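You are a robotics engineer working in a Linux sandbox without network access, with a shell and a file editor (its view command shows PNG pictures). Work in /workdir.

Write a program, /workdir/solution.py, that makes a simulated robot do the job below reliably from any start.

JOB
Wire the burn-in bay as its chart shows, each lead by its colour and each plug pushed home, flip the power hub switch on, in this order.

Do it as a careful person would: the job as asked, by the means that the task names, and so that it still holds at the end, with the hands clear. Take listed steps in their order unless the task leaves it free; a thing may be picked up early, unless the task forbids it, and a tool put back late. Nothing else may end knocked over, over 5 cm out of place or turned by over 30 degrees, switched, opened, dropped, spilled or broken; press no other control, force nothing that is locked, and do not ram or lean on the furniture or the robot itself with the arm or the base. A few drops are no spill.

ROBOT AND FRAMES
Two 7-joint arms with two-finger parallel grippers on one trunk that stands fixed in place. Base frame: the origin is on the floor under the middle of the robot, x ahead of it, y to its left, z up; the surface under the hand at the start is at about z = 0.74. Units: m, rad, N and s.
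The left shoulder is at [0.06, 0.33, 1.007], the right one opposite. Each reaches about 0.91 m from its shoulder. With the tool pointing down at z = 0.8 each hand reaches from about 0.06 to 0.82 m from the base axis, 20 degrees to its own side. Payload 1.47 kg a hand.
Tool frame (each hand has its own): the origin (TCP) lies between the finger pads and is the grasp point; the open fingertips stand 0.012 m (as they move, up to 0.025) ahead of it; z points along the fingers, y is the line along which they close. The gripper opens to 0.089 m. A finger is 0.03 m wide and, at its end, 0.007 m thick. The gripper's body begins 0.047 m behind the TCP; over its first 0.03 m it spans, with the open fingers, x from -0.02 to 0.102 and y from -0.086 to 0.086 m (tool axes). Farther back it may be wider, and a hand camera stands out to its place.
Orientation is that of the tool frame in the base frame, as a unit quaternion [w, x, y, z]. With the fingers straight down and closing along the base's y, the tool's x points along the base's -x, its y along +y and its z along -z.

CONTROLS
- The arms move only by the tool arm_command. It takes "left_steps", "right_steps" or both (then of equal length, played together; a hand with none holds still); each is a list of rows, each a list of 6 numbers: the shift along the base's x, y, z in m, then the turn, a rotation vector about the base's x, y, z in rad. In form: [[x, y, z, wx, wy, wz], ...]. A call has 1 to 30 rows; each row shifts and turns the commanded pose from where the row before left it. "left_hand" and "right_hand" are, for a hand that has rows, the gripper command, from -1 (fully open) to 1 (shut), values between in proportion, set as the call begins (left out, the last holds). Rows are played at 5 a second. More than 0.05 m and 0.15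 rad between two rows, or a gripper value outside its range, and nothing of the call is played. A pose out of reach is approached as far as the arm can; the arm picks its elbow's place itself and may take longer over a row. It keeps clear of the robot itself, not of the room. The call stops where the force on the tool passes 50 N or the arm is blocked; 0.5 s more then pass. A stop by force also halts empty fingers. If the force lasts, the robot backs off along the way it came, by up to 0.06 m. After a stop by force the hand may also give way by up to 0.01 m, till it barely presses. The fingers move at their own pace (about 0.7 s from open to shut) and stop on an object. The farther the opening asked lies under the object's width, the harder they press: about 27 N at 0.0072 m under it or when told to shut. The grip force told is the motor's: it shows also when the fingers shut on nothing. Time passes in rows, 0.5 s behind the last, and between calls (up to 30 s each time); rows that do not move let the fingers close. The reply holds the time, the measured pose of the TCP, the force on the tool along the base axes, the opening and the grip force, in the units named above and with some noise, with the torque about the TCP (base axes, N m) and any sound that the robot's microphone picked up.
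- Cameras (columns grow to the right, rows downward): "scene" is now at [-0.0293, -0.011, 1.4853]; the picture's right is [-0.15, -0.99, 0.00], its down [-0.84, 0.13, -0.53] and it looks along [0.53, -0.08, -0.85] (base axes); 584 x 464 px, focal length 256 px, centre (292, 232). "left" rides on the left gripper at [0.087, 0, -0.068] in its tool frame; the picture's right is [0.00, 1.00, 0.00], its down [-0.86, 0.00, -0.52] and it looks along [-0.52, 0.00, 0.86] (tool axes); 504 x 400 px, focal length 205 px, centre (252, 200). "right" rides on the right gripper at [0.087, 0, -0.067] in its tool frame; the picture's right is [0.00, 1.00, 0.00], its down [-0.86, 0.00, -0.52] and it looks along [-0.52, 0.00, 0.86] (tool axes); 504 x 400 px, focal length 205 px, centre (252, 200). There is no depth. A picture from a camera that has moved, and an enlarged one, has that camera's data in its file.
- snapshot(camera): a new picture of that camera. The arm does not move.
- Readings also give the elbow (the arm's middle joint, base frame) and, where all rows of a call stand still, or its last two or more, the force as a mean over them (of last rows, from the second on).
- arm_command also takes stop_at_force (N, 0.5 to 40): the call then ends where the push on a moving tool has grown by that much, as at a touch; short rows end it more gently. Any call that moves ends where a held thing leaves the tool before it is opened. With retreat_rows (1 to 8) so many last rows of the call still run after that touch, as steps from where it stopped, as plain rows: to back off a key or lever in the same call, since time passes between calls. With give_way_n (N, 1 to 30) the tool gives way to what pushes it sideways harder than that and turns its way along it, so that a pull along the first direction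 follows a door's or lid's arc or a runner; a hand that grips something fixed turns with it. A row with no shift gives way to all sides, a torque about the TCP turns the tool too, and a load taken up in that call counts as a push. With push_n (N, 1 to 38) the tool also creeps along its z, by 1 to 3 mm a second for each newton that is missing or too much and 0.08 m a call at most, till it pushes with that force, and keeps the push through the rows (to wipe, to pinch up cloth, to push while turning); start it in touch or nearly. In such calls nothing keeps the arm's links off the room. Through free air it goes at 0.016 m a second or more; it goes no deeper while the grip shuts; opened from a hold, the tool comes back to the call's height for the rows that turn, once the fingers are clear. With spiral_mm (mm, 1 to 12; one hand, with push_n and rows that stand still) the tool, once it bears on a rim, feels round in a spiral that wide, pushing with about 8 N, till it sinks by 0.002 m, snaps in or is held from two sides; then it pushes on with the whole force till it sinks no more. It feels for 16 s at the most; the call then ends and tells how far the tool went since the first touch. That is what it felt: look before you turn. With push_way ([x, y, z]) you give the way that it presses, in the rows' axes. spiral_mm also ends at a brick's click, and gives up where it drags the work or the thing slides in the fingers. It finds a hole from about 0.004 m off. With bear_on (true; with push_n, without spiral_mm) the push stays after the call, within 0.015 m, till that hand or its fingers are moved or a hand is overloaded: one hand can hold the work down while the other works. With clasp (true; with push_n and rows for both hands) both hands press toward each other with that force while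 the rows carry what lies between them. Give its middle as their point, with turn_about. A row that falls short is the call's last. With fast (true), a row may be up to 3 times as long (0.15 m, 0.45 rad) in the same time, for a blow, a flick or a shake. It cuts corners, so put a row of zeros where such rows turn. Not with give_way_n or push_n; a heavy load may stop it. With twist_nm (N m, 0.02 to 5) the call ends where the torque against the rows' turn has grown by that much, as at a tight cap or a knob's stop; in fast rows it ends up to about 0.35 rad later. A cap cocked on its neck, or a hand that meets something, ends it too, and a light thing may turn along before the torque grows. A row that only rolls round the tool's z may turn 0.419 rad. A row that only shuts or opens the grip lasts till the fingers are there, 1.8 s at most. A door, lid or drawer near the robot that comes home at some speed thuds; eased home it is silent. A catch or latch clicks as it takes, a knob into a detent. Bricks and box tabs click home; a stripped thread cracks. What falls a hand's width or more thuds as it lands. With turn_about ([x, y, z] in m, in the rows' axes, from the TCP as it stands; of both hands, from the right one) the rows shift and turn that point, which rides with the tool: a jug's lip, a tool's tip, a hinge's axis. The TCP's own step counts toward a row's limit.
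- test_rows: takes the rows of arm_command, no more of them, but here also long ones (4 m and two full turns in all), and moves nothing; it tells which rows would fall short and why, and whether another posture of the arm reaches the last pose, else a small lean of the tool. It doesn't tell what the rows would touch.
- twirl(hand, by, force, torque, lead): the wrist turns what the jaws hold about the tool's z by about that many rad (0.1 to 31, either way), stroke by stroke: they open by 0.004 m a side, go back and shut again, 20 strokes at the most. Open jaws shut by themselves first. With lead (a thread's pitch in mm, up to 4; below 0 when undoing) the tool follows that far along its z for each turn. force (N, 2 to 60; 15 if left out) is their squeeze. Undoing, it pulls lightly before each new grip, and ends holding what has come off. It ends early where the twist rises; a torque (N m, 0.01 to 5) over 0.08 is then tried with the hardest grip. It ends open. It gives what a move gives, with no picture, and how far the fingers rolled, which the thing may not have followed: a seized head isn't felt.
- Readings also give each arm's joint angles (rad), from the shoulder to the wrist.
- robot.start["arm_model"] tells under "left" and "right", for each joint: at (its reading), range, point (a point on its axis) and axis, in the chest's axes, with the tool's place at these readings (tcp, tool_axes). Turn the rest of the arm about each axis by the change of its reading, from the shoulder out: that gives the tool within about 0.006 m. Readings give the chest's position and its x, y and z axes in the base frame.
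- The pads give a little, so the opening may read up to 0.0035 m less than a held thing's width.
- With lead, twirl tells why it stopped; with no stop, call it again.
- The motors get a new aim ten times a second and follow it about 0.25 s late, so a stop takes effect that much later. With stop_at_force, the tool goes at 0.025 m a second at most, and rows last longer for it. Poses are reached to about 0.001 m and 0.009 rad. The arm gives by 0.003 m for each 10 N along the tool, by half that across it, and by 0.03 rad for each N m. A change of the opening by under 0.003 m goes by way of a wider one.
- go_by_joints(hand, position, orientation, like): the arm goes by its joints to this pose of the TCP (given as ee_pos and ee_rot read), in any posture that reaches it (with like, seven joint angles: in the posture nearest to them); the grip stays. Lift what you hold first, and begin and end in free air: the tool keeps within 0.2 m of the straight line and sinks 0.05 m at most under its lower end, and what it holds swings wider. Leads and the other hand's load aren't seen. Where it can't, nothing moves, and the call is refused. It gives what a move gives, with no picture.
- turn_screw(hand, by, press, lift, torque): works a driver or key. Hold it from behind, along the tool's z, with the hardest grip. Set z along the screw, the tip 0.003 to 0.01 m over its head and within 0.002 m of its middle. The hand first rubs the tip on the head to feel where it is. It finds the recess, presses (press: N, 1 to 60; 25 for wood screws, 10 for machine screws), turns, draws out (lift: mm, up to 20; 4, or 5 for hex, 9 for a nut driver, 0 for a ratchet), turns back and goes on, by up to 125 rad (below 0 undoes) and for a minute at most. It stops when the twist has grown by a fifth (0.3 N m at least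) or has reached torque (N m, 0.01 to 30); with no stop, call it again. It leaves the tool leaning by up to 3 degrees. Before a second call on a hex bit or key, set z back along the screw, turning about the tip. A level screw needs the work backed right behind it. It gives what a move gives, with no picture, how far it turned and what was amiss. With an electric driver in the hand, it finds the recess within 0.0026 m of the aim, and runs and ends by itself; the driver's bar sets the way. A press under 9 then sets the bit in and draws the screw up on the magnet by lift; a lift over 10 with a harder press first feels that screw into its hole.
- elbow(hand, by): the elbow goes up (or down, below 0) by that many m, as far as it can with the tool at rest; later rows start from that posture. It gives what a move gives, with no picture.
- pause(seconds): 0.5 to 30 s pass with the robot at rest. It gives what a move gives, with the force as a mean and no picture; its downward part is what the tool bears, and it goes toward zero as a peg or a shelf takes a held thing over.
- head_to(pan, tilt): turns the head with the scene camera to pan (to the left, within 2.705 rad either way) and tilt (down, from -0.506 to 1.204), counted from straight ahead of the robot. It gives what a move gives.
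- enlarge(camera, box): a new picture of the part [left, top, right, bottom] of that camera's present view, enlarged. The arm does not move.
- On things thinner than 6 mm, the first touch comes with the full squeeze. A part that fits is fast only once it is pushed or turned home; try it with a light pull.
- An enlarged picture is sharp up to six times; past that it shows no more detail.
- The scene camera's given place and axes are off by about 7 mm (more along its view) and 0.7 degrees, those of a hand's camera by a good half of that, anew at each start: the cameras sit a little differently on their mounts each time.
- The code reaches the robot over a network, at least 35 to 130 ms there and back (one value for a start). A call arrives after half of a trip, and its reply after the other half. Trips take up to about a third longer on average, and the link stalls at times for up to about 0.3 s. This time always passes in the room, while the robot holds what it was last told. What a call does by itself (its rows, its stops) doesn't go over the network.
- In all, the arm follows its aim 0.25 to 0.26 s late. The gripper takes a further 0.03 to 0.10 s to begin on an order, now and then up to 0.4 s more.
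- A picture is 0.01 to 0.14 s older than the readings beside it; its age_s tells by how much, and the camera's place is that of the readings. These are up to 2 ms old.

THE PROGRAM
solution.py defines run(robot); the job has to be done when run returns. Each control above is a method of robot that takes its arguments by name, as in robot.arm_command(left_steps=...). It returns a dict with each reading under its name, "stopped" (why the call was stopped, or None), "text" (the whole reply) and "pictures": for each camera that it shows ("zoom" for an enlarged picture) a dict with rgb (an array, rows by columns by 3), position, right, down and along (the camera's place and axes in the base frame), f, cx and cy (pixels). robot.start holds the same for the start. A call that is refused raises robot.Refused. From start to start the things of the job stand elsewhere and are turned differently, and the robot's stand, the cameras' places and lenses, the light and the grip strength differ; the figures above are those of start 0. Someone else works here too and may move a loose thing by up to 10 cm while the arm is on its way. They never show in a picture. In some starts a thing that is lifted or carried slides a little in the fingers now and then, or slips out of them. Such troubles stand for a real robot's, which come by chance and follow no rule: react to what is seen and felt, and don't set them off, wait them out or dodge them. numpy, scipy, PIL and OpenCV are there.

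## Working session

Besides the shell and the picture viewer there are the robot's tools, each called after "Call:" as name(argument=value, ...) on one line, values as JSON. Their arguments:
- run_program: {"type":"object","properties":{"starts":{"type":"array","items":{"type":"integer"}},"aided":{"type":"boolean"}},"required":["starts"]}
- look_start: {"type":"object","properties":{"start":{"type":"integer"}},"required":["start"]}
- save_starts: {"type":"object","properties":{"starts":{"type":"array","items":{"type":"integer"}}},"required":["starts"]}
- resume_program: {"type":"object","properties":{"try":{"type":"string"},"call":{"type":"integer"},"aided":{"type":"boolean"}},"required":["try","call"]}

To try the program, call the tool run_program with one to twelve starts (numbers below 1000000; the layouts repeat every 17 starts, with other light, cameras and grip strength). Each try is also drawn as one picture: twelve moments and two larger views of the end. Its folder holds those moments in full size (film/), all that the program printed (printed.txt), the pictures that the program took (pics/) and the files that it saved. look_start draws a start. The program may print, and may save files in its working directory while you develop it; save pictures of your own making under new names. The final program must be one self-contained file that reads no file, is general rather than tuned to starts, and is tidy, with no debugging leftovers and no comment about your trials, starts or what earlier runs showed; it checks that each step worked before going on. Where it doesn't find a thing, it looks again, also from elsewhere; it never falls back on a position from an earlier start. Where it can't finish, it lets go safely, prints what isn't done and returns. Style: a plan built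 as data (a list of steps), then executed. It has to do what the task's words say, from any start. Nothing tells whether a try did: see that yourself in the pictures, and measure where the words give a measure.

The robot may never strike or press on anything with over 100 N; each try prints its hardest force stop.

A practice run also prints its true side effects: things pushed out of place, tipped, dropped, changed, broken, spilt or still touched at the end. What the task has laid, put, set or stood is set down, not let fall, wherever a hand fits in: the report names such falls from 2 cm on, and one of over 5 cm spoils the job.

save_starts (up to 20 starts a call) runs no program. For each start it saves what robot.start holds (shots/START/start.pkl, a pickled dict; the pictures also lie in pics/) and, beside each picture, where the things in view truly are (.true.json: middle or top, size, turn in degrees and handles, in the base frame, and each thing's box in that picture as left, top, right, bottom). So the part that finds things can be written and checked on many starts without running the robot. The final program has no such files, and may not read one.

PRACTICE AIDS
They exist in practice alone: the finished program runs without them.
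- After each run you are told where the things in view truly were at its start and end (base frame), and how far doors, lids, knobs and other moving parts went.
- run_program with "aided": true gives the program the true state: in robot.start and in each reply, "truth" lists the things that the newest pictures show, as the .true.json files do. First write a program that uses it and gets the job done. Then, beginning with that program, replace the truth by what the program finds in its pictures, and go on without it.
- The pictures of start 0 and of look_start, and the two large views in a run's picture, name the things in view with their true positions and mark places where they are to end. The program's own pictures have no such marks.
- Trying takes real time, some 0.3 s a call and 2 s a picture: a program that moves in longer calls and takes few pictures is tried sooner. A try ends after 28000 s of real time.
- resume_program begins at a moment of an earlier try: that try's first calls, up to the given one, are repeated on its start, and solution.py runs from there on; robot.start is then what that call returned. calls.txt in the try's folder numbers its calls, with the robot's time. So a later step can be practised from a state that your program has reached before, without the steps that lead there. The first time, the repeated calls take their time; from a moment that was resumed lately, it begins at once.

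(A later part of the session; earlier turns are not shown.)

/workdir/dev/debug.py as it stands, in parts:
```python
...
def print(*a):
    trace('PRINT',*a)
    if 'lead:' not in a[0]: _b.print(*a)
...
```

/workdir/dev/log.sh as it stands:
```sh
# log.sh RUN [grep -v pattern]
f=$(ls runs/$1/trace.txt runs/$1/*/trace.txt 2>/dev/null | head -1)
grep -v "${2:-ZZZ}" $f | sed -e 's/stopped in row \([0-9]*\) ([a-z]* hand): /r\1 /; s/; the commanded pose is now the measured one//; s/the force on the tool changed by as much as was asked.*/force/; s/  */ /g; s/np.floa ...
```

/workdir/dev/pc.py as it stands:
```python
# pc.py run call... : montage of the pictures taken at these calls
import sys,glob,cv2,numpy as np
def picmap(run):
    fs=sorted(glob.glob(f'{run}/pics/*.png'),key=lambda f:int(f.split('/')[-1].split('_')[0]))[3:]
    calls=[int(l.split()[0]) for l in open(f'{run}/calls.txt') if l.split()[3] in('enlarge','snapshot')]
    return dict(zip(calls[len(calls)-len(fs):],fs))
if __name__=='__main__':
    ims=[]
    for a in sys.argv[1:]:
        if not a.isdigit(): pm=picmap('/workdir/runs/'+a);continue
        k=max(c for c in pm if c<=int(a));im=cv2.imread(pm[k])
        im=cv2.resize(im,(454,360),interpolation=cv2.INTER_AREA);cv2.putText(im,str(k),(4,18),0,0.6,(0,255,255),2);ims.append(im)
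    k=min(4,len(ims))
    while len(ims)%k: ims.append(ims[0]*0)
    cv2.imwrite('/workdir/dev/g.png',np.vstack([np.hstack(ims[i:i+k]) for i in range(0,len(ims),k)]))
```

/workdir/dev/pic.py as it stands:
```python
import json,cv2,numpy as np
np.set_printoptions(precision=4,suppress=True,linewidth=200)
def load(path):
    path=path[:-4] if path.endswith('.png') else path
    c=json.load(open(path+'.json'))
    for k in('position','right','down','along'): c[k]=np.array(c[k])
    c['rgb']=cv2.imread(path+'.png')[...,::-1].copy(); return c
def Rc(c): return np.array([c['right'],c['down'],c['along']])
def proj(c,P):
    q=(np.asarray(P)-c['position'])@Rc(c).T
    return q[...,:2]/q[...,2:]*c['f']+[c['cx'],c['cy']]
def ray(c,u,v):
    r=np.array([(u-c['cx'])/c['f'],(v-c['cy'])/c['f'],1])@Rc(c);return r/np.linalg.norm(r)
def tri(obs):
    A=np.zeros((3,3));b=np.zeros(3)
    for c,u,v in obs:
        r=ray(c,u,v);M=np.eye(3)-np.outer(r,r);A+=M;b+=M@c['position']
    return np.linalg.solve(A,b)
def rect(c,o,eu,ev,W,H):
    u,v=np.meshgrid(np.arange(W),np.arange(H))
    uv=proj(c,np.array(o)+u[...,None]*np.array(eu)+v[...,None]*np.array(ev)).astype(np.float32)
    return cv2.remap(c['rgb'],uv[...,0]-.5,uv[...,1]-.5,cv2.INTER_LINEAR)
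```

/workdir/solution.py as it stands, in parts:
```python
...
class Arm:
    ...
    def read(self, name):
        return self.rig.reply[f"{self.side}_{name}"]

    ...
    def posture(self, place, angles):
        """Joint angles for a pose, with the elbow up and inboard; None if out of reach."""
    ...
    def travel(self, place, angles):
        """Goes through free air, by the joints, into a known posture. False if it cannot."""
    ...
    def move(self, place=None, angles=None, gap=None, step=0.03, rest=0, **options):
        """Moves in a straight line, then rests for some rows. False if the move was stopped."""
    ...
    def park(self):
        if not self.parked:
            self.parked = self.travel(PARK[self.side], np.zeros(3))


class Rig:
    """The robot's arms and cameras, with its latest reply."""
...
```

```bash
cd /workdir && ls runs/010_start2; for s in 2 9; do echo == $s; sh dev/log.sh 010_start$s "touch\| check \| true \| hold \|grasped\|calib\|pushed.*True\|  at "; done
```

```text
calls.txt
film
film.png
pics
printed.txt
solution.py
trace.txt
== 2
45 stop 3 r17 force
45 level True 0.7402 0.7397 [0.7, 0.2, -1.2]
46 bay [544.38 -229.886 778.159 0.69 ]
49 purple 2 [-0.058 0.147 -0.033] -94.9 drive dock USB left 0
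52 seen [0.486 -0.083 0.745] -95.1924 [0.027 0.027] False False
70 purple 1 [-0.116 0.224 -0.033] -69.9 black computer USB left 0
73 seen [0.427 -0.005 0.745] -70.3759 [0.027 0.027] False False
91 yellow 3 [-0.154 0.17 -0.032] -69.9 black computer NET left 0
94 seen [0.39 -0.06 0.746] -69.6452 [0.026 0.027] False False
112 yellow 3 [-0.191 0.157 -0.032] -64.9 network switch 1 right 0
115 seen [0.352 -0.072 0.746] -66.4383 [0.026 0.027] False False
133 green 3 [-0.067 0. -0.032] 70.0 white computer NET right 0
136 seen [0.477 -0.228 0.746] 69.3468 [0.026 0.027] False False
156 green 3 [-0.126 -0.046 -0.032] 55.0 network switch 3 right 0
159 seen [0.417 -0.273 0.746] 58.4388 [0.026 0.027] False False
178 red 2 [-0.247 0.163 -0.032] -114.9 black computer 12 V left 0
178 ends [-0.228 0.165 -0.032] [-0.268 0.192 -0.032]
178 lay 0.262 [-0.199 0.409 -0.036] -22.8 left [-0.18 0.41 -0.036] -22.8291
185 pinch 0.0031 [0.345 0.18 0.766] 63.8815 0.0015
194 stop 4 r4 force
199 red 2 [-0.218 0.166 -0.032] -114.9 black computer 12 V left 0
202 seen [0.326 -0.064 0.746] -112.4212 [0.023 0.027] False False
220 red 1 [-0.308 0.274 -0.032] -69.9 power hub A right 0
223 seen [0.236 0.043 0.746] -70.9831 [0.023 0.027] False False
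242 orange 3 [-0.249 0.053 -0.032] 105.0 white computer 12 V right 0
242 ends [-0.246 0.071 -0.032] [-0.285 0.062 -0.032]
242 lay 0.242 [-0.243 -0.148 -0.036] -39.6 right [-0.24 -0.13 -0.036] -39.6534
249 pinch 0.0032 [0.301 -0.377 0.766] 60.8577 0.0005
263 orange 3 [-0.327 0.037 -0.032] 120.0 white computer 12 V right 0
266 seen [0.216 -0.193 0.746] 122.4004 [0.023 0.027] False False
268 TEXT the right forearm leant on something, up to 48 N
268 PRINT orange lead: the fingers came down on something
269 TEXT the right forearm leant on something, up to 38 N
270 STOPPED arm_command r2 the arm was blocked (forearm on something outside)
270 TEXT the right forearm leant on something, up to 98 N
272 orange 3 [-0.295 0.006 -0.032] 155.0 white computer 12 V right 0
275 seen [0.248 -0.223 0.746] 154.3125 [0.018 0.029] False False
289 pushed [-7.773 -1.166 -0.164] False
293 pushed [0.304 -0.771 6.317] False
296 again [3.404 -0.271 13.717] False
298 PRINT orange lead: the plug did not snap in
302 orange 5 [-0.014 -0.188 -0.032] 0.0 white computer 12 V right 0
309 seen [0.525 -0.405 0.746] 6.5427 None False False
309 ends [-0.13 -0.173 -0.032]
309 lay 0.062 [-0.08 -0.193 -0.036] 13.4 right [-0.18 -0.13 -0.036] -31.5913
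318 pinch 0.0031 [0.463 -0.414 0.767] 61.8873 0.0085
329 stop 4.0 r10 the arm was blocked (forearm on something outside); the co
329 TEXT the right forearm leant on something, up to 58 N
330 stop 5.0 r10 force
333 TEXT the right forearm leant on something, up to 37 N
334 TEXT the right forearm leant on something, up to 46 N
335 orange 3 [-0.097 0.136 -0.032] 90.0 white computer 12 V right 0
338 seen [0.447 -0.095 0.746] 88.5842 [0.023 0.029] True True
338 ends [-0.134 0.15 -0.032] [-0.322 -0. -0.032]
338 lay 0.222 [-0.083 -0.084 -0.036] 38.4 right [-0.12 -0.07 -0.036] 38.4491
347 pinch 0.0032 [0.463 -0.314 0.766] 61.3771 -0.0015
361 orange 7 [-0.103 0.018 -0.032] -9.9 power hub C right 0
364 seen [0.434 -0.217 0.746] -17.4829 [0.023 0.027] False False
383 orange 5 [-0.113 -0.038 -0.032] 10.0 white computer 12 V right 0
386 seen [0.429 -0.267 0.746] 8.0855 [0.023 0.027] False False
405 TEXT heard: pop
423 stop 4.0 r2 force
424 stop 5.0 r1 force
426 stop 4.0 r1 force
427 stop 5.0 r1 force
429 stop 4.0 r2 force
430 stop 5.0 r1 force
434 orange 3 [-0.059 -0.159 -0.032] 30.0 white computer 12 V right 0
437 seen [0.485 -0.389 0.746] 26.8379 [0.023 0.027] False False
474 stop 4.0 r2 force
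475 stop 5.0 r1 force
490 knob 2020.0796 -0.0018
494 TEXT heard: click
494 switch [-0.001 -0.016 -0. ] ['heard: snap', 'heard: click'] [-1.2, 4.2, -0.1]
498 knob 2029.1235 0.0136
498 PRINT The bay is wired and the power hub is on.
== 9
45 stop 3 r17 force
45 level True 0.7403 0.7391 [0.5, -0.7, 0.0]
46 bay [644.941 -229.564 777.992 1.358]
49 purple 2 [-0.06 0.252 -0.033] -69.9 drive dock USB left 0
52 seen [0.584 0.022 0.744] -69.7437 [0.027 0.027] False False
70 purple 1 [-0.11 0.262 -0.033] -59.9 black computer USB left 0
73 seen [0.533 0.031 0.744] -62.8839 [0.027 0.027] False False
91 yellow 2 [-0.226 0.105 -0.032] -84.9 black computer NET left 0
94 seen [0.417 -0.124 0.746] -85.7825 [0.026 0.027] False False
112 yellow 1 [-0.267 0.117 -0.032] -94.9 network switch 1 right 0
115 seen [0.375 -0.114 0.746] -99.2677 [0.026 0.027] False False
133 green 3 [-0.064 0.177 -0.032] 75.0 white computer NET right 0
136 seen [0.578 -0.054 0.746] 77.4881 [0.026 0.027] False False
154 green 2 [-0.036 0.138 -0.032] 80.0 network switch 3 right 0
154 ends [-0.144 0.109 -0.032]
154 lay 0.07 [-0.046 0.065 -0.036] 86.7 right [-0.1 0.05 -0.036] 131.7618
160 stop 5 r4 force
160 PRINT green lead: the fingers came down on something
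164 green 2 [-0.036 0.139 -0.032] 80.0 network switch 3 right 1
164 ends [-0.158 0.094 -0.032]
164 lay 0.086 [-0.047 0.05 -0.036] 90.5 right [-0.08 0.05 -0.036] 158.0821
170 stop 5 r5 force
170 PRINT green lead: the fingers came down on something
174 green 2 [-0.109 -0.153 -0.032] -164.9 network switch 3 right 0
177 PRINT green lead: no plug lies where one seemed to
180 green 2 [-0.036 0.139 -0.032] 80.0 network switch 3 right 2
180 ends [-0.147 0.102 -0.032]
180 lay 0.102 [-0.046 0.034 -0.036] 93.9 right [-0.08 0.02 -0.036] 138.9242
186 stop 5 r4 force
186 PRINT green lead: the fingers came down on something
190 green 2 [-0.036 0.139 -0.032] 80.0 network switch 3 right 3
190 ends [-0.144 0.139 -0.032]
190 lay 0.07 [-0.046 0.066 -0.036] 86.7 right [-0.1 0.08 -0.036] 131.7622
196 stop 5 r4 force
196 PRINT green lead: the fingers came down on something
200 green 3 [-0.036 0.138 -0.032] 80.0 network switch 3 right 4
200 ends [-0.147 0.102 -0.032]
200 lay 0.102 [-0.046 0.033 -0.036] 92.9 right [-0.08 0.02 -0.036] 137.9694
206 stop 5 r5 force
206 PRINT green lead: the fingers came down on something
210 green 2 [-0.109 -0.153 -0.032] -164.9 network switch 3 right 3
213 PRINT green lead: no plug lies where one seemed to
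216 green 1 [-0.035 0.14 -0.032] 80.0 network switch 3 right 5
216 ends [-0.143 0.14 -0.032]
216 lay 0.07 [-0.046 0.067 -0.036] 85.8 right [-0.1 0.08 -0.036] 130.8086
222 stop 5 r5 force
222 PRINT green lead: the fingers came down on something
233 green 2 [-0.111 -0.177 -0.032] -169.9 network switch 3 right 0
237 PRINT green lead: no plug lies where one seemed to
247 green 2 [-0.037 -0.171 -0.032] 5.0 network switch 3 right 0
251 PRINT green lead: no plug lies where one seemed to
261 green 2 [-0.111 -0.175 -0.032] -179.9 network switch 3 right 3
261 PRINT green lead: the cable offers no hold
263 red 2 [-0.225 0.168 -0.032] -104.9 black computer 12 V left 0
263 ends [-0.217 0.187 -0.032] [-0.31 0.229 -0.032]
263 lay 0.262 [-0.208 0.421 -0.036] -19.9 left [-0.2 0.44 -0.036] -19.9503
270 pinch 0.003 [0.438 0.194 0.766] 62.9051 0.003
284 red 4 [-0.336 0.252 -0.032] -119.9 black computer 12 V left 0
287 seen [0.309 0.023 0.746] -117.272 [0.023 0.027] False False
299 pushed [-2.347 1.065 3.427] False
302 again [4.253 0.465 3.927] True
308 red 3 [-0.199 0.288 -0.032] -174.9 power hub A right 0
311 seen [0.447 0.058 0.746] -174.1959 [0.023 0.029] False False
329 orange 3 [-0.263 0.04 -0.032] 110.0 white computer 12 V right 0
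329 ends [-0.272 0.066 -0.032] [-0.31 0.053 -0.032]
329 lay 0.238 [-0.231 -0.156 -0.036] -29.3 right [-0.24 -0.13 -0.036] -29.3642
337 pinch 0.0033 [0.414 -0.387 0.766] 60.9849 -0.0005
351 orange 6 [-0.383 0.013 -0.032] 145.0 white computer 12 V right 0
354 PRINT orange lead: no plug lies where one seemed to
357 orange 6 [-0.297 -0.013 -0.032] -174.9 power hub C right 0
357 ends [-0.297 0.014 -0.032]
357 lay 0.058 [-0.235 -0.013 -0.036] -13.0 right [-0.24 -0.01 -0.036] -35.5642
364 pinch 0.003 [0.409 -0.243 0.766] 65.2863 0.0
378 orange 5 [-0.29 0.027 -0.032] 145.0 white computer 12 V right 0
381 seen [0.355 -0.204 0.746] 147.2043 [0.023 0.027] False False
400 orange 3 [-0.419 -0.086 -0.032] 145.0 power hub C right 0
400 ends [-0.332 -0.096 -0.032]
400 lay 0.058 [-0.368 -0.12 -0.036] -26.8 right [-0.28 -0.13 -0.036] -26.8052
403 PRINT orange lead: the cable is not where it was
406 orange 3 [-0.419 -0.086 -0.032] 145.0 power hub C right 1
406 ends [-0.326 -0.067 -0.032]
406 lay 0.074 [-0.353 -0.127 -0.036] -24.896 right [-0.28 -0.13 -0.036] -47.396
413 pinch 0.0028 [0.291 -0.36 0.766] 67.2774 -0.004
427 orange 5 [-0.353 -0.084 -0.032] 155.0 power hub C right 0
430 seen [0.292 -0.314 0.746] 153.7415 [0.023 0.027] False False
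459 green 2 [-0.036 0.139 -0.032] 80.0 network switch 3 right 0
459 PRINT green lead: the cable offers no hold
460 green 2 [-0.036 0.139 -0.032] 80.0 network switch 3 right 1
460 PRINT green lead: the cable offers no hold
461 green 2 [-0.109 -0.153 -0.032] -164.9 network switch 3 right 0
464 PRINT green lead: no plug lies where one seemed to
467 green 2 [-0.036 0.139 -0.032] 80.0 network switch 3 right 2
467 ends [-0.122 0.136 -0.032]
467 lay 0.066 [-0.046 0.07 -0.036] 86.2 right [-0.08 0.08 -0.036] 131.2843
474 pinch 0.0032 [0.599 -0.161 0.766] 63.3232 -0.0005
488 green 3 [-0.122 0.134 -0.032] 125.0 network switch 3 right 0
491 seen [0.519 -0.095 0.746] 129.234 [0.026 0.027] False False
519 knob 1980.1532 -0.0016
523 TEXT heard: click
523 switch [-0. -0.016 0. ] ['heard: snap', 'heard: click'] [1.8, 3.5, -0.1]
527 knob 2008.7523 0.014
527 PRINT The bay is wired and the power hub is on.
```

View /workdir/runs/010_start2/film.png

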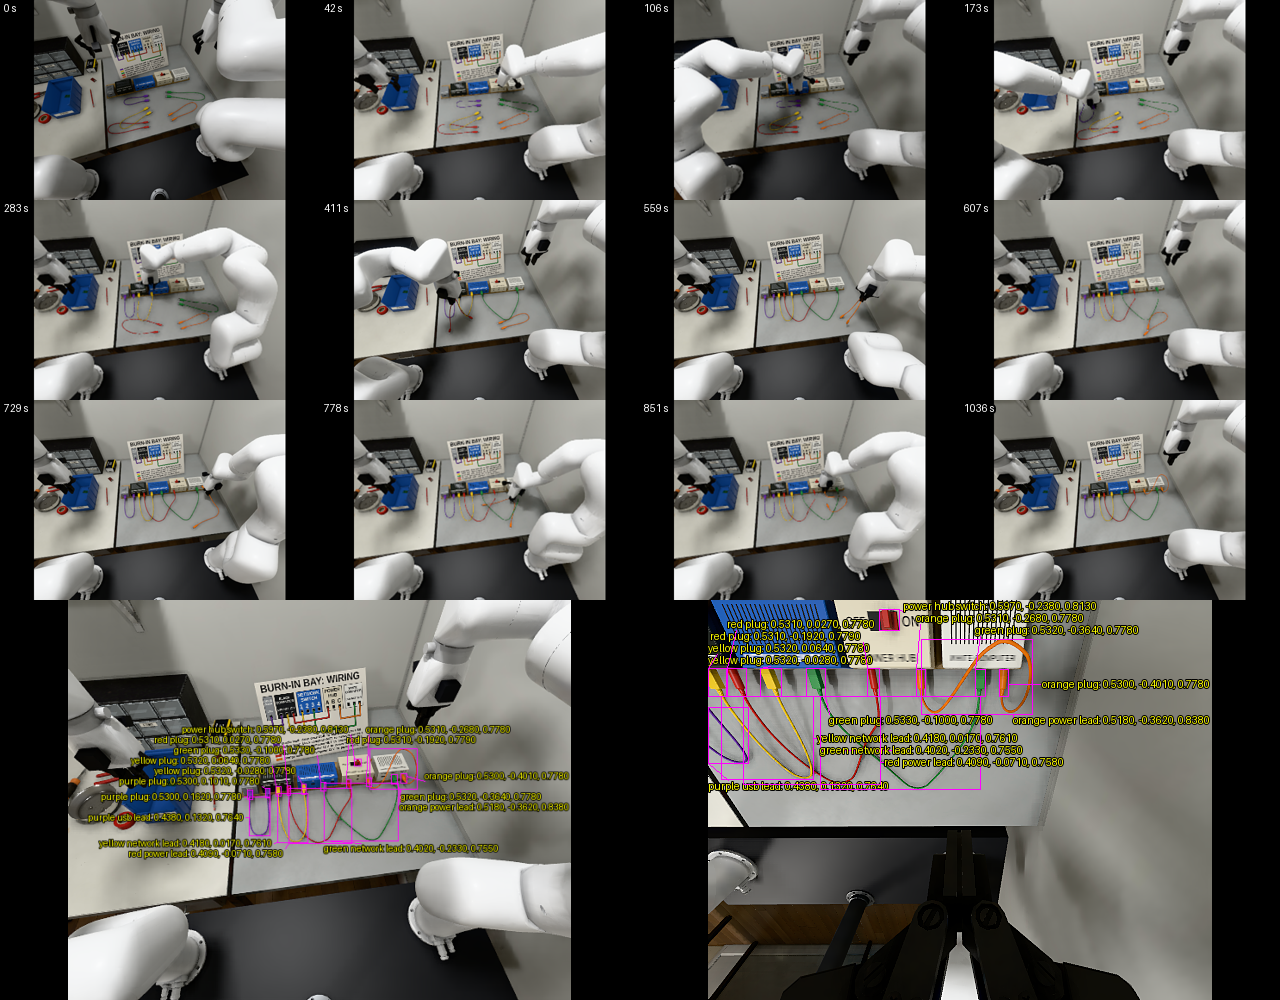

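```bash
cd /workdir && for s in 1 4 7 14; do echo == $s; sh dev/log.sh 010_start$s "touch\| check \| true \| hold \|grasped\|calib\|pushed.*True\|  at \|seen.*False False\|knob\|switch \[\|click\|level\|bay \|purple\|yellow"; done; sed -n 262,275p runs/010_start2/calls.txt | cut -c1-330
```

```text
== 1
45 stop 3 r19 force
133 green 2 [-0.112 -0. -0.032] 79.9 white computer NET right 0
155 green 1 [-0.151 -0.006 -0.032] 79.9 network switch 3 right 0
176 red 2 [-0.255 0.139 -0.032] -95.0 black computer 12 V left 0
197 red 1 [-0.303 0.125 -0.032] -100.0 power hub A right 0
219 orange 5 [-0.181 0.099 -0.032] 99.9 white computer 12 V right 0
219 ends [-0.207 0.095 -0.032] [-0.256 0.098 -0.032]
219 lay 0.246 [-0.214 -0.096 -0.036] -57.6 right [-0.24 -0.1 -0.036] -57.6253
226 pinch 0.0026 [0.38 -0.276 0.766] 65.0603 -0.001
240 orange 4 [-0.227 -0.037 -0.032] 134.9 white computer 12 V right 0
262 orange 5 [-0.236 -0.027 -0.032] 94.9 power hub C right 1
== 4
45 stop 3 r19 force
78 stop 4 r1 force
146 green 2 [-0.084 0.099 -0.032] 100.059 white computer NET right 0
168 green 2 [-0.15 0.011 -0.032] 70.059 network switch 3 right 0
189 red 2 [-0.26 0.11 -0.032] -79.941 black computer 12 V left 0
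210 red 1 [-0.304 0.101 -0.032] -99.941 power hub A right 0
232 orange 4 [-0.099 -0.024 -0.032] 80.059 white computer 12 V right 0
232 ends [-0.249 -0.043 -0.032] [-0.28 -0.065 -0.032]
232 lay 0.214 [-0.147 -0.227 -0.036] 3.6 right [-0.14 -0.22 -0.036] 48.6452
240 pinch 0.0025 [0.398 -0.408 0.767] 61.581 -0.001
249 stop 4 r3 force
254 orange 5 [-0.11 -0.149 -0.032] -14.941 power hub C right 0
277 orange 7 [-0.161 -0.279 -0.032] -59.941 white computer 12 V right 0
277 ends [-0.169 -0.188 -0.032]
277 lay 0.062 [-0.192 -0.221 -0.036] 113.8 right [-0.2 -0.13 -0.036] 113.8528
285 pinch 0.0028 [0.353 -0.401 0.767] 64.6449 0.0005
299 orange 5 [-0.173 -0.189 -0.032] -64.941 white computer 12 V right 0
== 7
45 stop 3 r18 force
133 green 2 [-0.01 -0.016 -0.032] 54.9 white computer NET right 0
133 ends [-0.141 -0.004 -0.032]
133 lay 0.074 [-0.056 -0.079 -0.036] 55.8 right [-0.1 -0.07 -0.036] 123.3674
141 pinch 0.0031 [0.489 -0.26 0.767] 62.0573 -0.001
155 green 3 [-0.139 -0.003 -0.032] 119.9 white computer NET right 0
177 green 1 [-0.07 -0.059 -0.032] 69.9 network switch 3 right 0
199 red 2 [-0.255 0.128 -0.032] -105.0 black computer 12 V left 0
220 red 1 [-0.288 0.145 -0.032] -95.0 power hub A right 0
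242 orange 3 [-0.203 -0.009 -0.032] 64.9 white computer 12 V right 0
242 ends [-0.268 -0.005 -0.032] [-0.313 -0.005 -0.032]
242 lay 0.182 [-0.285 -0.176 -0.036] 45.3 right [-0.28 -0.19 -0.036] 67.8454
247 TEXT the right forearm leant on something, up to 50 N
247 PRINT orange lead: the fingers came down on something
248 stop 4.0 r2 the arm was blocked (forearm on something outside); the com
248 TEXT the right forearm leant on something, up to 46 N
249 TEXT the right forearm leant on something, up to 42 N
250 TEXT the right forearm leant on something, up to 31 N
251 stop 4.0 r2 the arm was blocked (forearm on something outside); the com
251 TEXT the right forearm leant on something, up to 51 N
252 stop 5.0 r1 the arm was blocked; the commanded pose is now the measured
252 TEXT the right forearm leant on something, up to 48 N
253 TEXT the right forearm leant on something, up to 19 N
254 stop 4.0 r2 the arm was blocked; the commanded pose is now the measured
254 TEXT the right forearm leant on something, up to 46 N
255 stop 5.0 r1 the arm was blocked (forearm on something outside); the com
255 TEXT the right forearm leant on something, up to 43 N
256 TEXT the right forearm leant on something, up to 25 N
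257 STOPPED arm_command r2 the arm was blocked (forearm on something outside)
257 TEXT the right forearm leant on something, up to 42 N
258 TEXT the right forearm leant on something, up to 37 N
259 orange 3 [-0.245 0.008 -0.032] 64.9 white computer 12 V right 0
274 TEXT the right forearm leant on something, up to 48 N
275 STOPPED arm_command r4 the arm was blocked
275 TEXT the right forearm leant on something, up to 57 N
275 pushed [-7.336 0.225 2.298] False
276 TEXT the right forearm leant on something, up to 39 N
277 stop 8 r3 the arm was blocked; the commanded pose is now the measured
277 TEXT the right forearm leant on something, up to 38 N
278 TEXT the right forearm leant on something, up to 25 N
279 TEXT the right forearm leant on something, up to 56 N
280 STOPPED arm_command r5 the arm was blocked (forearm on something outside)
280 TEXT the right forearm leant on something, up to 52 N
280 pushed [-9.531 0.329 1.168] False
281 TEXT the right forearm leant on something, up to 37 N
282 PRINT orange lead: the plug did not snap in
283 stop 4 r9 force
288 orange 5 [-0.087 -0.176 -0.032] -15.0 power hub C right 0
311 orange 4 [-0.162 0.055 -0.032] 109.9 white computer 12 V right 0
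== 14
48 stop 3 r17 force
136 green 2 [-0.138 -0.002 -0.032] 69.8 white computer NET right 0
158 green 3 [-0.174 -0.022 -0.032] 79.8 network switch 3 right 0
179 red 2 [-0.271 0.188 -0.032] -75.1 black computer 12 V left 0
200 red 1 [-0.322 0.176 -0.032] -110.1 power hub A left 0
221 orange 3 [-0.207 -0.045 -0.032] 99.8 white computer 12 V right 0
221 ends [-0.189 -0.025 -0.032] [-0.252 -0.053 -0.032]
221 lay 0.194 [-0.178 -0.24 -0.036] 75.5 right [-0.16 -0.22 -0.036] 75.5245
229 pinch 0.0035 [0.368 -0.421 0.766] 60.259 -0.002
243 orange 3 [-0.232 -0.062 -0.032] 144.8 white computer 12 V right 0
259 TEXT the right forearm leant on something, up to 52 N
260 STOPPED arm_command r5 the arm was blocked (forearm on something outside)
260 TEXT the right forearm leant on something, up to 56 N
260 pushed [-5.135 0.5 0.72 ] False
261 TEXT the right forearm leant on something, up to 32 N
262 TEXT the right forearm leant on something, up to 14 N
263 TEXT the right forearm leant on something, up to 55 N
264 STOPPED arm_command r5 the arm was blocked (forearm on something outside)
264 TEXT the right forearm leant on something, up to 58 N
264 pushed [-5.206 0.502 1.504] False
265 TEXT the right forearm leant on something, up to 44 N
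266 PRINT orange lead: the plug did not snap in
267 stop 4 r9 force
272 orange 4 [-0.093 -0.166 -0.032] 34.8 white computer 12 V right 0
295 orange 5 [-0.289 -0.049 -0.032] 104.8 power hub C right 0
262 584.3 s go_by_joints
263 584.4 s enlarge
264 591.8 s go_by_joints
265 593.6 s arm_command
266 593.6 s enlarge
267 598.0 s arm_command
268 600.3 s arm_command
269 602.1 s arm_command
270 604.1 s arm_command
271 606.7 s go_by_joints
272 606.8 s enlarge
273 613.1 s go_by_joints
274 614.9 s arm_command
275 614.9 s enlarge
```

```bash
cd /workdir && grep "  at \|touch" runs/010_start2/trace.txt | tail -22 | cut -c1-150; python dev/sv.py 010_start2 242 263 272 302 335 361 383 434
```

```text
[189 491s]   at [-0.211  0.306  0.224] [0.0064, 0.3452, 1.3004] 
[191 501s]   at [-0.19   0.374  0.118] [0.0193, 0.3441, 1.3009] 
[193 511s]   at [-0.179  0.41  -0.   ] [0.101, 0.3092, 1.3025] 
[213 563s] touch [-5.712  0.008 -0.866] [0.1966, 0.2028, 1.2377]
[235 630s] touch [-5.691  0.318  0.517] [0.1848, -0.2682, 1.2714]
[251 687s]   at [-0.243 -0.148  0.206] [-0.1154, -0.293, 1.2433] 
[253 698s]   at [-0.252 -0.042  0.206] [-0.1331, -0.3029, 1.2343] 
[255 710s]   at [-0.245 -0.101  0.109] [-0.1086, -0.2968, 1.2514] 
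[257 726s]   at [-0.241 -0.131 -0.001] [0.0149, -0.3137, 1.3019] 
[288 823s] touch [-8.073  0.434 -0.164] [0.1974, -0.2551, 1.2616]
[292 858s] touch [-5.996 -0.671  0.717] [0.2517, -0.2513, 1.2221]
[320 929s]   at [-0.083 -0.185  0.044] [0.1335, -0.313, 1.2949] 
[322 936s]   at [-0.158 -0.15   0.043] [0.0458, -0.4009, 1.2955] 
[324 939s]   at [-0.173 -0.136  0.018] [0.0566, -0.3871, 1.3018] 
[326 943s]   at [-0.18  -0.131 -0.01 ] [0.0882, -0.3666, 1.3015] 
[349 1013s]   at [-0.083 -0.084  0.188] [0.0465, -0.3092, 1.3051] 
[351 1024s]   at [-0.168 -0.006  0.188] [-0.0403, -0.2953, 1.2856] 
[353 1034s]   at [-0.137 -0.049  0.099] [0.0313, -0.3026, 1.3003] 
[355 1041s]   at [-0.12  -0.071 -0.001] [0.1272, -0.3338, 1.2967] 
[376 1091s] touch [-7.082  0.539 -1.475] [0.1878, -0.3305, 1.2751]
[399 1144s] touch [-7.396  0.414 -0.002] [0.1938, -0.2634, 1.2655]
[450 1238s] touch [-8.796  0.273 -1.087] [0.1951, -0.2618, 1.2613]
```

View /workdir/dev/g.png

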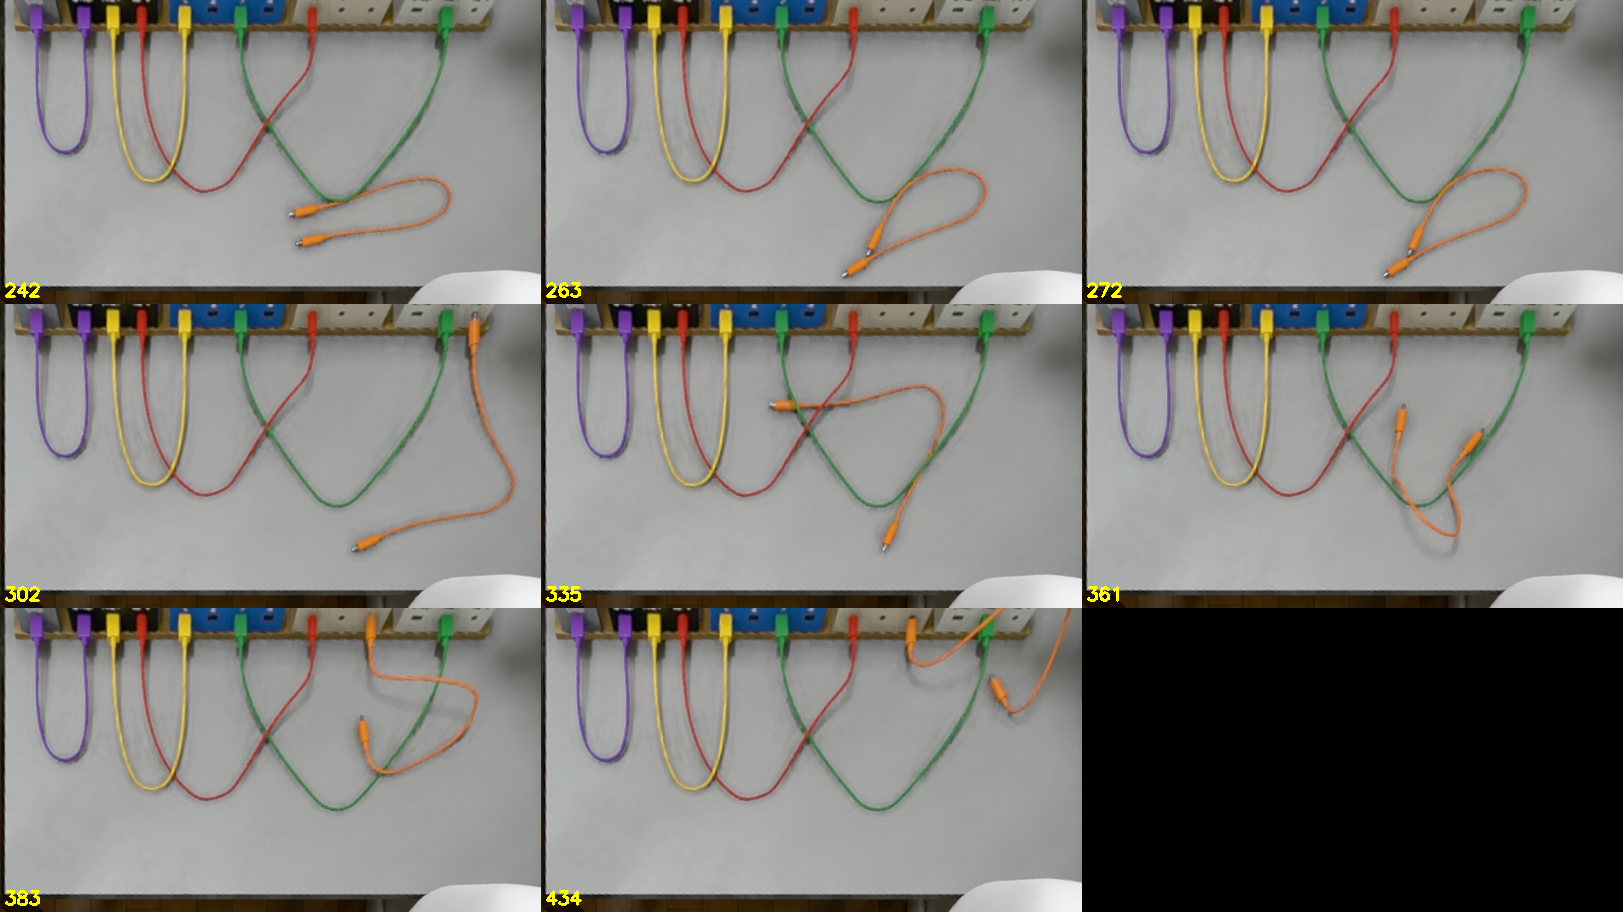

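```bash
cd /workdir && for s in 7 14 1 4; do echo == $s;  grep "  at \|touch" runs/010_start$s/trace.txt | tail -9 | cut -c1-150; done; python - <<'E'
import pickle,numpy as np
s=pickle.load(open('shots/2/start.pkl','rb'))
m=s['arm_model']['right']
np.set_printoptions(precision=3,suppress=True)
for k in m: print(k,np.array(m[k]))
E
```

```text
== 7
[149 377s]   at [-0.1   -0.07  -0.008] [0.1511, -0.3082, 1.2897] 
[170 427s] touch [-10.4     0.232   0.581] [0.1764, -0.3387, 1.2795]
[192 486s] touch [-7.714 -0.913 -0.09 ] [0.2134, -0.2458, 1.2476]
[213 534s] touch [-5.164 -0.329 -0.157] [0.1903, 0.2223, 1.2537]
[235 593s] touch [-9.279 -0.242  0.067] [0.1939, -0.2743, 1.267]
[274 684s] touch [-9.036  0.325  2.298] [0.1788, -0.3709, 1.2818]
[279 696s] touch [-10.431   2.329   5.468] [0.181, -0.3694, 1.2757]
[304 779s] touch [-5.853 -0.079  0.189] [0.1843, -0.2976, 1.2737]
[326 853s] touch [-5.348 -0.179  0.312] [0.1773, -0.3417, 1.2798]
== 14
[214 539s] touch [-8.024 -0.46  -0.368] [0.2153, 0.1324, 1.1614]
[231 584s]   at [-0.176 -0.241  0.163] [-0.0208, -0.2878, 1.2906] 
[233 593s]   at [-0.188 -0.139  0.162] [-0.057, -0.28, 1.2743] 
[235 601s]   at [-0.17  -0.193  0.085] [0.0097, -0.2985, 1.2993] 
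[237 609s]   at [-0.16  -0.22  -0.002] [0.1032, -0.3361, 1.3055] 
[259 684s] touch [-6.435  0.6    0.32 ] [0.1813, -0.3703, 1.2759]
[263 693s] touch [-7.306  0.602  1.404] [0.1823, -0.3687, 1.2774]
[288 762s] touch [-5.222  0.168  0.453] [0.1831, -0.364, 1.275]
[311 828s] touch [-5.833  0.344  0.09 ] [0.186, -0.2979, 1.274]
== 1
[169 453s] touch [-6.133  0.957 -0.095] [0.2485, -0.2504, 1.2196]
[190 509s] touch [-8.003  0.742 -0.264] [0.2187, 0.2128, 1.2298]
[212 571s] touch [-5.957 -0.488 -0.181] [0.2266, -0.2675, 1.2425]
[228 623s]   at [-0.214 -0.097  0.209] [-0.0396, -0.3099, 1.2882] 
[230 630s]   at [-0.237 -0.012  0.209] [-0.0485, -0.313, 1.2857] 
[232 640s]   at [-0.239 -0.071  0.11 ] [-0.0338, -0.309, 1.2898] 
[234 652s]   at [-0.24 -0.1   0.  ] [0.0665, -0.3162, 1.3044] 
[255 722s] touch [-6.044 -0.188 -0.135] [0.2162, -0.2989, 1.2582]
[277 782s] touch [-8.886 -0.533  0.386] [0.2187, -0.2972, 1.2577]
== 4
[244 610s]   at [-0.197 -0.145  0.179] [-0.012, -0.0941, 1.1757] 
[246 617s]   at [-0.16  -0.193  0.094] [0.0619, -0.1157, 1.2129] 
[248 624s]   at [-0.14  -0.22  -0.003] [0.1442, -0.1514, 1.2305] 
[270 691s] touch [-6.389 -0.296 -1.776] [0.1934, -0.311, 1.2743]
[287 745s]   at [-0.194 -0.222  0.045] [0.0234, -0.3132, 1.3016] 
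[289 752s]   at [-0.188 -0.157  0.044] [0.0163, -0.3067, 1.3002] 
[291 757s]   at [-0.196 -0.139  0.018] [0.0343, -0.3114, 1.3022] 
[293 762s]   at [-0.2  -0.13 -0.01] [0.0697, -0.3178, 1.3029] 
[315 813s] touch [-7.865 -0.191  0.693] [0.1813, -0.3413, 1.28]
at [-1.073 -0.65   0.61   1.982  0.358  1.708  2.627]
range [[-3.054  3.054]
 [-2.025  2.059]
 [-3.054  3.054]
 [-0.052  3.159]
 [-3.054  3.054]
 [-1.658  3.107]
 [-3.054  3.054]]
point [[ 0.06  -0.33   0.   ]
 [ 0.06  -0.33   0.   ]
 [-0.025 -0.174  0.233]
 [ 0.018 -0.19   0.259]
 [ 0.318 -0.328  0.378]
 [ 0.318 -0.328  0.378]
 [ 0.384 -0.366  0.281]]
axis [[ 0.     0.     1.   ]
 [ 0.879  0.477  0.   ]
 [-0.289  0.532  0.796]
 [ 0.503  0.792 -0.347]
 [ 0.862 -0.488  0.137]
 [ 0.492  0.871  0.   ]
 [ 0.     0.    -1.   ]]
slides [False False False False False False False]
tcp [ 0.384 -0.366  0.131]
tool_axes [[-1.  0.  0.]
 [ 0.  1.  0.]
 [ 0.  0. -1.]]
```

```bash
cd /workdir && sed -n 243,260p runs/010_start14/calls.txt | tr '\n' ';'; echo; sed -n 272,289p runs/010_start14/calls.txt | tr '\n' ';'; echo; sed -n 242,248p runs/010_start7/calls.txt | tr '\n' ';'; echo; sed -n 259,275p runs/010_start7/calls.txt | tr '\n' ';'; ls runs/010_start14/pics | tail -5; cat runs/010_start14/pics/$(ls runs/010_start14/pics | grep json | tail -1) | head -c 600; cat dev/env.py
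```

```text
243 521.7 s enlarge;244 529.0 s go_by_joints;245 530.8 s arm_command;246 530.9 s enlarge;247 534.8 s arm_command;248 535.8 s go_by_joints;249 538.5 s arm_command;250 540.1 s arm_command;251 541.9 s arm_command;252 544.0 s arm_command;253 544.8 s arm_command;254 551.3 s arm_command;255 552.9 s go_by_joints;256 554.1 s arm_command;257 554.1 s enlarge;258 558.5 s arm_command;259 560.6 s arm_command;260 562.0 s arm_command;
272 582.3 s enlarge;273 584.9 s go_by_joints;274 586.6 s arm_command;275 586.7 s enlarge;276 590.7 s arm_command;277 591.9 s go_by_joints;278 594.7 s arm_command;279 596.2 s arm_command;280 598.0 s arm_command;281 600.4 s arm_command;282 601.1 s arm_command;283 602.9 s arm_command;284 604.5 s go_by_joints;285 605.7 s arm_command;286 605.8 s enlarge;287 610.0 s arm_command;288 612.2 s arm_command;289 619.3 s arm_command;
242 512.6 s enlarge;243 516.5 s go_by_joints;244 518.3 s arm_command;245 518.4 s enlarge;246 520.1 s arm_command;247 522.6 s arm_command;248 523.6 s arm_command;
259 536.1 s enlarge;260 539.9 s go_by_joints;261 541.6 s arm_command;262 541.7 s enlarge;263 543.9 s arm_command;264 546.7 s arm_command;265 548.2 s arm_command;266 550.0 s arm_command;267 552.3 s arm_command;268 553.0 s arm_command;269 562.2 s arm_command;270 563.8 s go_by_joints;271 565.0 s arm_command;272 565.0 s enlarge;273 569.4 s arm_command;274 571.0 s arm_command;275 572.3 s arm_command;372_zoom.png
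373_zoom.json
373_zoom.png
381_zoom.json
381_zoom.png
{"position": [-0.0253, -0.0116, 1.4898], "right": [-0.1493, -0.9888, 0.0], "down": [-0.8037, 0.1213, -0.5825], "along": [0.576, -0.087, -0.8128], "f": 1411.7, "cx": 184.7, "cy": 431.6, "age_s": 0.031}import sys,glob,time,json,pickle;sys.path.insert(0,'/workdir/dev')
from pic import load
exec(''.join(open(f).read() for f in sorted(glob.glob('/workdir/dev/src/*.py'))))
np.set_printoptions(precision=4,suppress=True,linewidth=200)
KIND={'purple':'usb','yellow':'net','green':'net','red':'power','orange':'power'}
COL={'purple':(160,60,255),'yellow':(255,230,0),'green':(0,220,60),'red':(255,0,0),'orange':(255,140,0)}
def drawmap(m,plugs=(),traces=()):
    im=np.zeros(m.any.shape+(3,),np.float32)+40
    for c in HUES: im+=m.masks[c][...,None]*np.array(COL[c])*0.8
    im=np.clip(im,0,255).astype(np.uint8)
    px=lambda p:tuple(int(round(v)) for v in m.frame.into(p)[:2]/m.CELL)
    for f in plugs: cv2.arrowedLine(im,px(f.out([-BODY,0,0])),px(f.out([0.015,0,0])),(255,255,255),1,tipLength=0.2)
    for t in traces:
        for p in t[::2]: cv2.circle(im,px(p),1,(0,255,255),-1)
    return np.ascontiguousarray(im.transpose(1,0,2)[::-1,::-1])
def drawfit(pic,fr,shape):
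    im=(255*(pic.rgb/255)**0.7).astype(np.uint8)
    for part in plug_parts(shape):
        cv2.polylines(im,[cv2.convexHull(np.round(pic.project(fr.out(part))*16).astype(np.int32))],True,(0,255,255),1,cv2.LINE_AA,4)
    return im
def logtext(run):
    fs=glob.glob(f'/workdir/runs/{run}/trace.txt')+glob.glob(f'/workdir/runs/{run}/*/trace.txt')+[f'/workdir/runs/{run}/printed.txt']
    return open(fs[0]).read()
```

```bash
cd /workdir && cat > dev/exp1.py <<'E'

def run(robot):
    global ELBOW_LIMIT
    np.set_printoptions(precision=3, suppress=True, linewidth=200)
    rig=Rig(robot); arm=rig.arms['right']; rig.arms['left'].park()
    def show(tag):
        r=rig.reply
        print(tag, np.array(arm.read('elbow')), np.array(arm.read('joint angles')), [l for l in r['text'].splitlines() if 'leant' in l])
    z=0.86
    for lim in (-0.31,-0.26,-0.2):
        ELBOW_LIMIT=lim
        print('want',arm.posture(np.array([0.435,-0.351,z]),[0,0,0]))
        arm.travel([0.435,-0.351,z],[0,0,0]); show('travel')
        arm.move(rest=2); show('rest')
        arm.move([0.51,-0.351,z],step=0.01); show('fwd')
        arm.move(rest=10); show('rest')
        arm.move([0.435,-0.351,z],step=0.01); show('back')
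    ELBOW_LIMIT=-0.26
    arm.travel([0.32,-0.245,z],[2.5,0,0]); show('travel')
    for i,(p,y) in enumerate(zip(np.linspace([0.32,-0.245,z],[0.435,-0.351,z],5),np.linspace(2.5,0,5))):
        arm.move(p,[y,0,0],step=0.01); show('carry')
    arm.travel([0.216,-0.18,z+0.1],[2.1,0,0]); show('travel')
    arm.move([0.216,-0.18,z]); show('down')
    arm.move([0.216,-0.18,z-0.05],step=0.006); show('down')
E
cat dev/src/*.py dev/exp1.py > solution.py
```

```text
(no output)
```

Call:
run_program(starts=[14], aided=true)

```text
start 14: the program ran to its end; ended at 53 s after 25 calls; force stops 0; side effects: none; picture: runs/011_start14/film.png
truly, at the start (base frame, m): purple usb lead middle [0.505, 0.095, 0.742]; purple plug middle [0.491, -0.001, 0.744], turned -177.0 degrees; purple plug middle [0.531, 0.002, 0.744], turned -177.0 degrees; yellow network lead middle [0.409, 0.08, 0.743]; yellow plug middle [0.411, -0.037, 0.746], turned -169.0 degrees; yellow plug middle [0.451, -0.03, 0.746], turned -169.0 degrees; green network lead middle [0.384, -0.327, 0.742]; green plug middle [0.364, -0.179, 0.746], turned -20.0 degrees; green plug middle [0.401, -0.193, 0.746], turned -20.0 degrees; red power lead middle [0.255, 0.157, 0.743]; red plug middle [0.232, 0.023, 0.746], turned 179.0 degrees; red plug middle [0.272, 0.022, 0.746], turned 179.0 degrees; orange power lead middle [0.329, -0.374, 0.743]; orange plug middle [0.281, -0.268, 0.746], turned 14.0 degrees; orange plug middle [0.32, -0.258, 0.746], turned 14.0 degrees; power hub switch middle [0.597, -0.172, 0.813], slid to 0.0 (shut 0.0, open 0.016)
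truly, at the end (base frame, m): purple usb lead middle [0.505, 0.095, 0.742]; purple plug middle [0.491, -0.001, 0.744], turned -177.0 degrees; purple plug middle [0.531, 0.002, 0.744], turned -177.0 degrees; yellow network lead middle [0.409, 0.08, 0.743]; yellow plug middle [0.411, -0.037, 0.746], turned -169.0 degrees; yellow plug middle [0.451, -0.03, 0.746], turned -169.0 degrees; green network lead middle [0.384, -0.327, 0.742]; green plug middle [0.364, -0.179, 0.746], turned -20.0 degrees; green plug middle [0.401, -0.193, 0.746], turned -20.0 degrees; red power lead middle [0.255, 0.157, 0.743]; red plug middle [0.232, 0.023, 0.746], turned 179.0 degrees; red plug middle [0.272, 0.022, 0.746], turned 179.0 degrees; orange power lead middle [0.329, -0.374, 0.743]; orange plug middle [0.281, -0.268, 0.746], turned 14.0 degrees; orange plug middle [0.32, -0.258, 0.746], turned 14.0 degrees; power hub switch middle [0.597, -0.172, 0.813], slid to 0.0 (shut 0.0, open 0.016)
truly, parts that move: power hub switch slides from 0 (shut) to 16 (open) mm: 0 at the start, 0 to 0 on the way, 0 at the end
want [-0.439 -0.157  0.384  2.536  0.086  0.753 -0.122]
travel [ 0.068 -0.316  1.305] [-0.398 -0.154  0.342  2.536  0.079  0.754 -0.112] []
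rest [ 0.068 -0.316  1.305] [-0.398 -0.155  0.342  2.536  0.079  0.754 -0.113] []
fwd [ 0.138 -0.343  1.292] [-0.391  0.096  0.347  2.265 -0.044  0.787 -0.012] []
rest [ 0.138 -0.343  1.292] [-0.391  0.094  0.347  2.267 -0.044  0.787 -0.012] []
back [ 0.07  -0.314  1.306] [-0.384 -0.155  0.328  2.538  0.075  0.752 -0.112] []
want [-1.073 -0.271  1.018  2.527  0.328  0.787 -0.307]
travel [ 0.073 -0.273  1.299] [-1.025 -0.251  0.967  2.525  0.3    0.785 -0.286] []
rest [ 0.074 -0.271  1.3  ] [-1.023 -0.248  0.967  2.527  0.297  0.78  -0.283] []
fwd [ 0.137 -0.372  1.291] [-1.049  0.154  1.019  2.264 -0.19   0.801  0.098] ['the right forearm leant on something, up to 49 N']
rest [ 0.137 -0.372  1.291] [-1.051  0.154  1.019  2.267 -0.188  0.801  0.096] ['the right forearm leant on something, up to 50 N']
back [ 0.073 -0.265  1.296] [-1.056 -0.271  1.     2.527  0.326  0.791 -0.304] ['the right forearm leant on something, up to 47 N']
want [-1.342 -0.476  1.272  2.504  0.602  0.885 -0.516]
travel [ 0.08  -0.21   1.281] [-1.306 -0.429  1.237  2.508  0.55   0.864 -0.476] []
rest [ 0.08  -0.215  1.28 ] [-1.304 -0.429  1.236  2.508  0.548  0.862 -0.475] []
fwd [ 0.144 -0.239  1.279] [-1.904 -0.349  1.815  2.25   0.457  0.862 -0.384] []
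rest [ 0.144 -0.239  1.279] [-1.902 -0.347  1.813  2.25   0.457  0.86  -0.384] []
back [ 0.075 -0.229  1.284] [-1.258 -0.384  1.196  2.513  0.494  0.84  -0.433] []
travel [-0.068 -0.278  1.272] [-0.206 -0.616  0.565  2.847  0.415  0.878 -2.503] []
carry [-0.068 -0.278  1.272] [-0.206 -0.616  0.567  2.847  0.415  0.878 -2.503] []
carry [-0.031 -0.254  1.278] [-0.424 -0.546  0.658  2.786  0.44   0.852 -2.014] []
carry [ 0.007 -0.238  1.284] [-0.675 -0.471  0.799  2.7    0.454  0.841 -1.501] []
carry [ 0.04  -0.24   1.289] [-0.906 -0.394  0.93   2.616  0.442  0.82  -0.948] []
carry [ 0.075 -0.249  1.29 ] [-1.164 -0.316  1.108  2.52   0.398  0.808 -0.36 ] []
travel [-0.195 -0.283  1.152] [-0.072 -1.21   0.599  2.751  0.555  1.532 -1.955] []
down [-0.191 -0.291  1.161] [ 0.002 -1.133  0.843  2.971  0.792  1.253 -1.965] []
down [-0.102 -0.359  1.254] [ 0.363 -0.723  0.574  3.084  0.543  0.773 -1.696] []
```

```bash
cd /workdir && cat dev/pc.py; cat dev/sv.py; ls runs/010_start4/pics | sed -n '60,100p' | tr '\n' ' '
```

```text
# pc.py run call... : montage of the pictures taken at these calls
import sys,glob,cv2,numpy as np
def picmap(run):
    fs=sorted(glob.glob(f'{run}/pics/*.png'),key=lambda f:int(f.split('/')[-1].split('_')[0]))[3:]
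    calls=[int(l.split()[0]) for l in open(f'{run}/calls.txt') if l.split()[3] in('enlarge','snapshot')]
    return dict(zip(calls[len(calls)-len(fs):],fs))
if __name__=='__main__':
    ims=[]
    for a in sys.argv[1:]:
        if not a.isdigit(): pm=picmap('/workdir/runs/'+a);continue
        k=max(c for c in pm if c<=int(a));im=cv2.imread(pm[k])
        im=cv2.resize(im,(454,360),interpolation=cv2.INTER_AREA);cv2.putText(im,str(k),(4,18),0,0.6,(0,255,255),2);ims.append(im)
    k=min(4,len(ims))
    while len(ims)%k: ims.append(ims[0]*0)
    cv2.imwrite('/workdir/dev/g.png',np.vstack([np.hstack(ims[i:i+k]) for i in range(0,len(ims),k)]))
# sv.py run [lo hi]: top-down rectified montage of scene surveys (call numbers lo..hi)
import sys,re
exec(open('/workdir/dev/env.py').read())
from pc import picmap
def calib(run):
    err={};bay=None
    for l in logtext(run).splitlines():
        m=re.match(r'.* sight (\w+) .*\[(.*)\] \[(.*)\]',l)
        if m: err[m[1]]=np.array(m[3].split(),float)/1000;bay=Frame(np.array(m[2].split(),float)/1000,np.eye(3))
        m=re.match(r'.* calib (\w+) \[(.*)\]',l)
        if m: err[m[1]]=np.array(m[2].split(),float)/1000
        m=re.match(r'.* bay \[(.*)\]',l)
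        if m: v=np.array(m[1].split(),float)/1000;bay=Frame(v[:3],turn(v[3]))
    return bay,err
if __name__=='__main__':
    run=sys.argv[1];bay,err=calib(run);pm=picmap('/workdir/runs/'+run)
    log=logtext(run)
    calls=[int(m) for m in re.findall(r'\[(\d+) \d+s\] (?:purple|yellow|green|red|orange) ',log)]
    if len(sys.argv)==4 and int(sys.argv[3])-int(sys.argv[2])>0 and 'x' not in sys.argv: calls=[c for c in calls if int(sys.argv[2])<=c<=int(sys.argv[3])]
    elif len(sys.argv)>2: calls=[int(a) for a in sys.argv[2:] if a.isdigit()]
    ims=[];S=0.00135
    for c in calls[:16]:
        k=max(q for q in pm if q<=c);p=Picture(load(pm[k][:-4]),'scene',err['scene'])
        pts=plane_grid(Frame(bay.out([0,0,-0.034]),bay.axes),[0,-1,0],[-1,0,0],np.arange(-0.45,0.28,S),np.arange(-0.04,0.37,S))
        im=(255*(p.sample(pts)/255)**0.8).astype(np.uint8)[...,::-1].copy();cv2.putText(im,str(k),(4,im.shape[0]-8),0,0.6,(0,255,255),2);ims.append(im)
    k=min(3,len(ims))
    while len(ims)%k: ims.append(ims[0]*0)
    cv2.imwrite('/workdir/dev/g.png',np.vstack([np.hstack(ims[i:i+k]) for i in range(0,len(ims),k)]))
157_zoom.png 167_zoom.json 167_zoom.png 177_zoom.json 177_zoom.png 180_zoom.json 180_zoom.png 192_zoom.json 192_zoom.png 202_zoom.json 202_zoom.png 205_zoom.json 205_zoom.png 215_zoom.json 215_zoom.png 225_zoom.json 225_zoom.png 228_zoom.json 228_zoom.png 238_zoom.json 238_zoom.png 248_zoom.json 248_zoom.png 251_zoom.json 251_zoom.png 262_zoom.json 262_zoom.png 272_zoom.json 272_zoom.png 275_zoom.json 275_zoom.png 283_scene.json 283_scene.png 285_scene.json 285_scene.png 287_scene.json 287_scene.png 289_scene.json 289_scene.png 295_zoom.json 295_zoom.png 
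```

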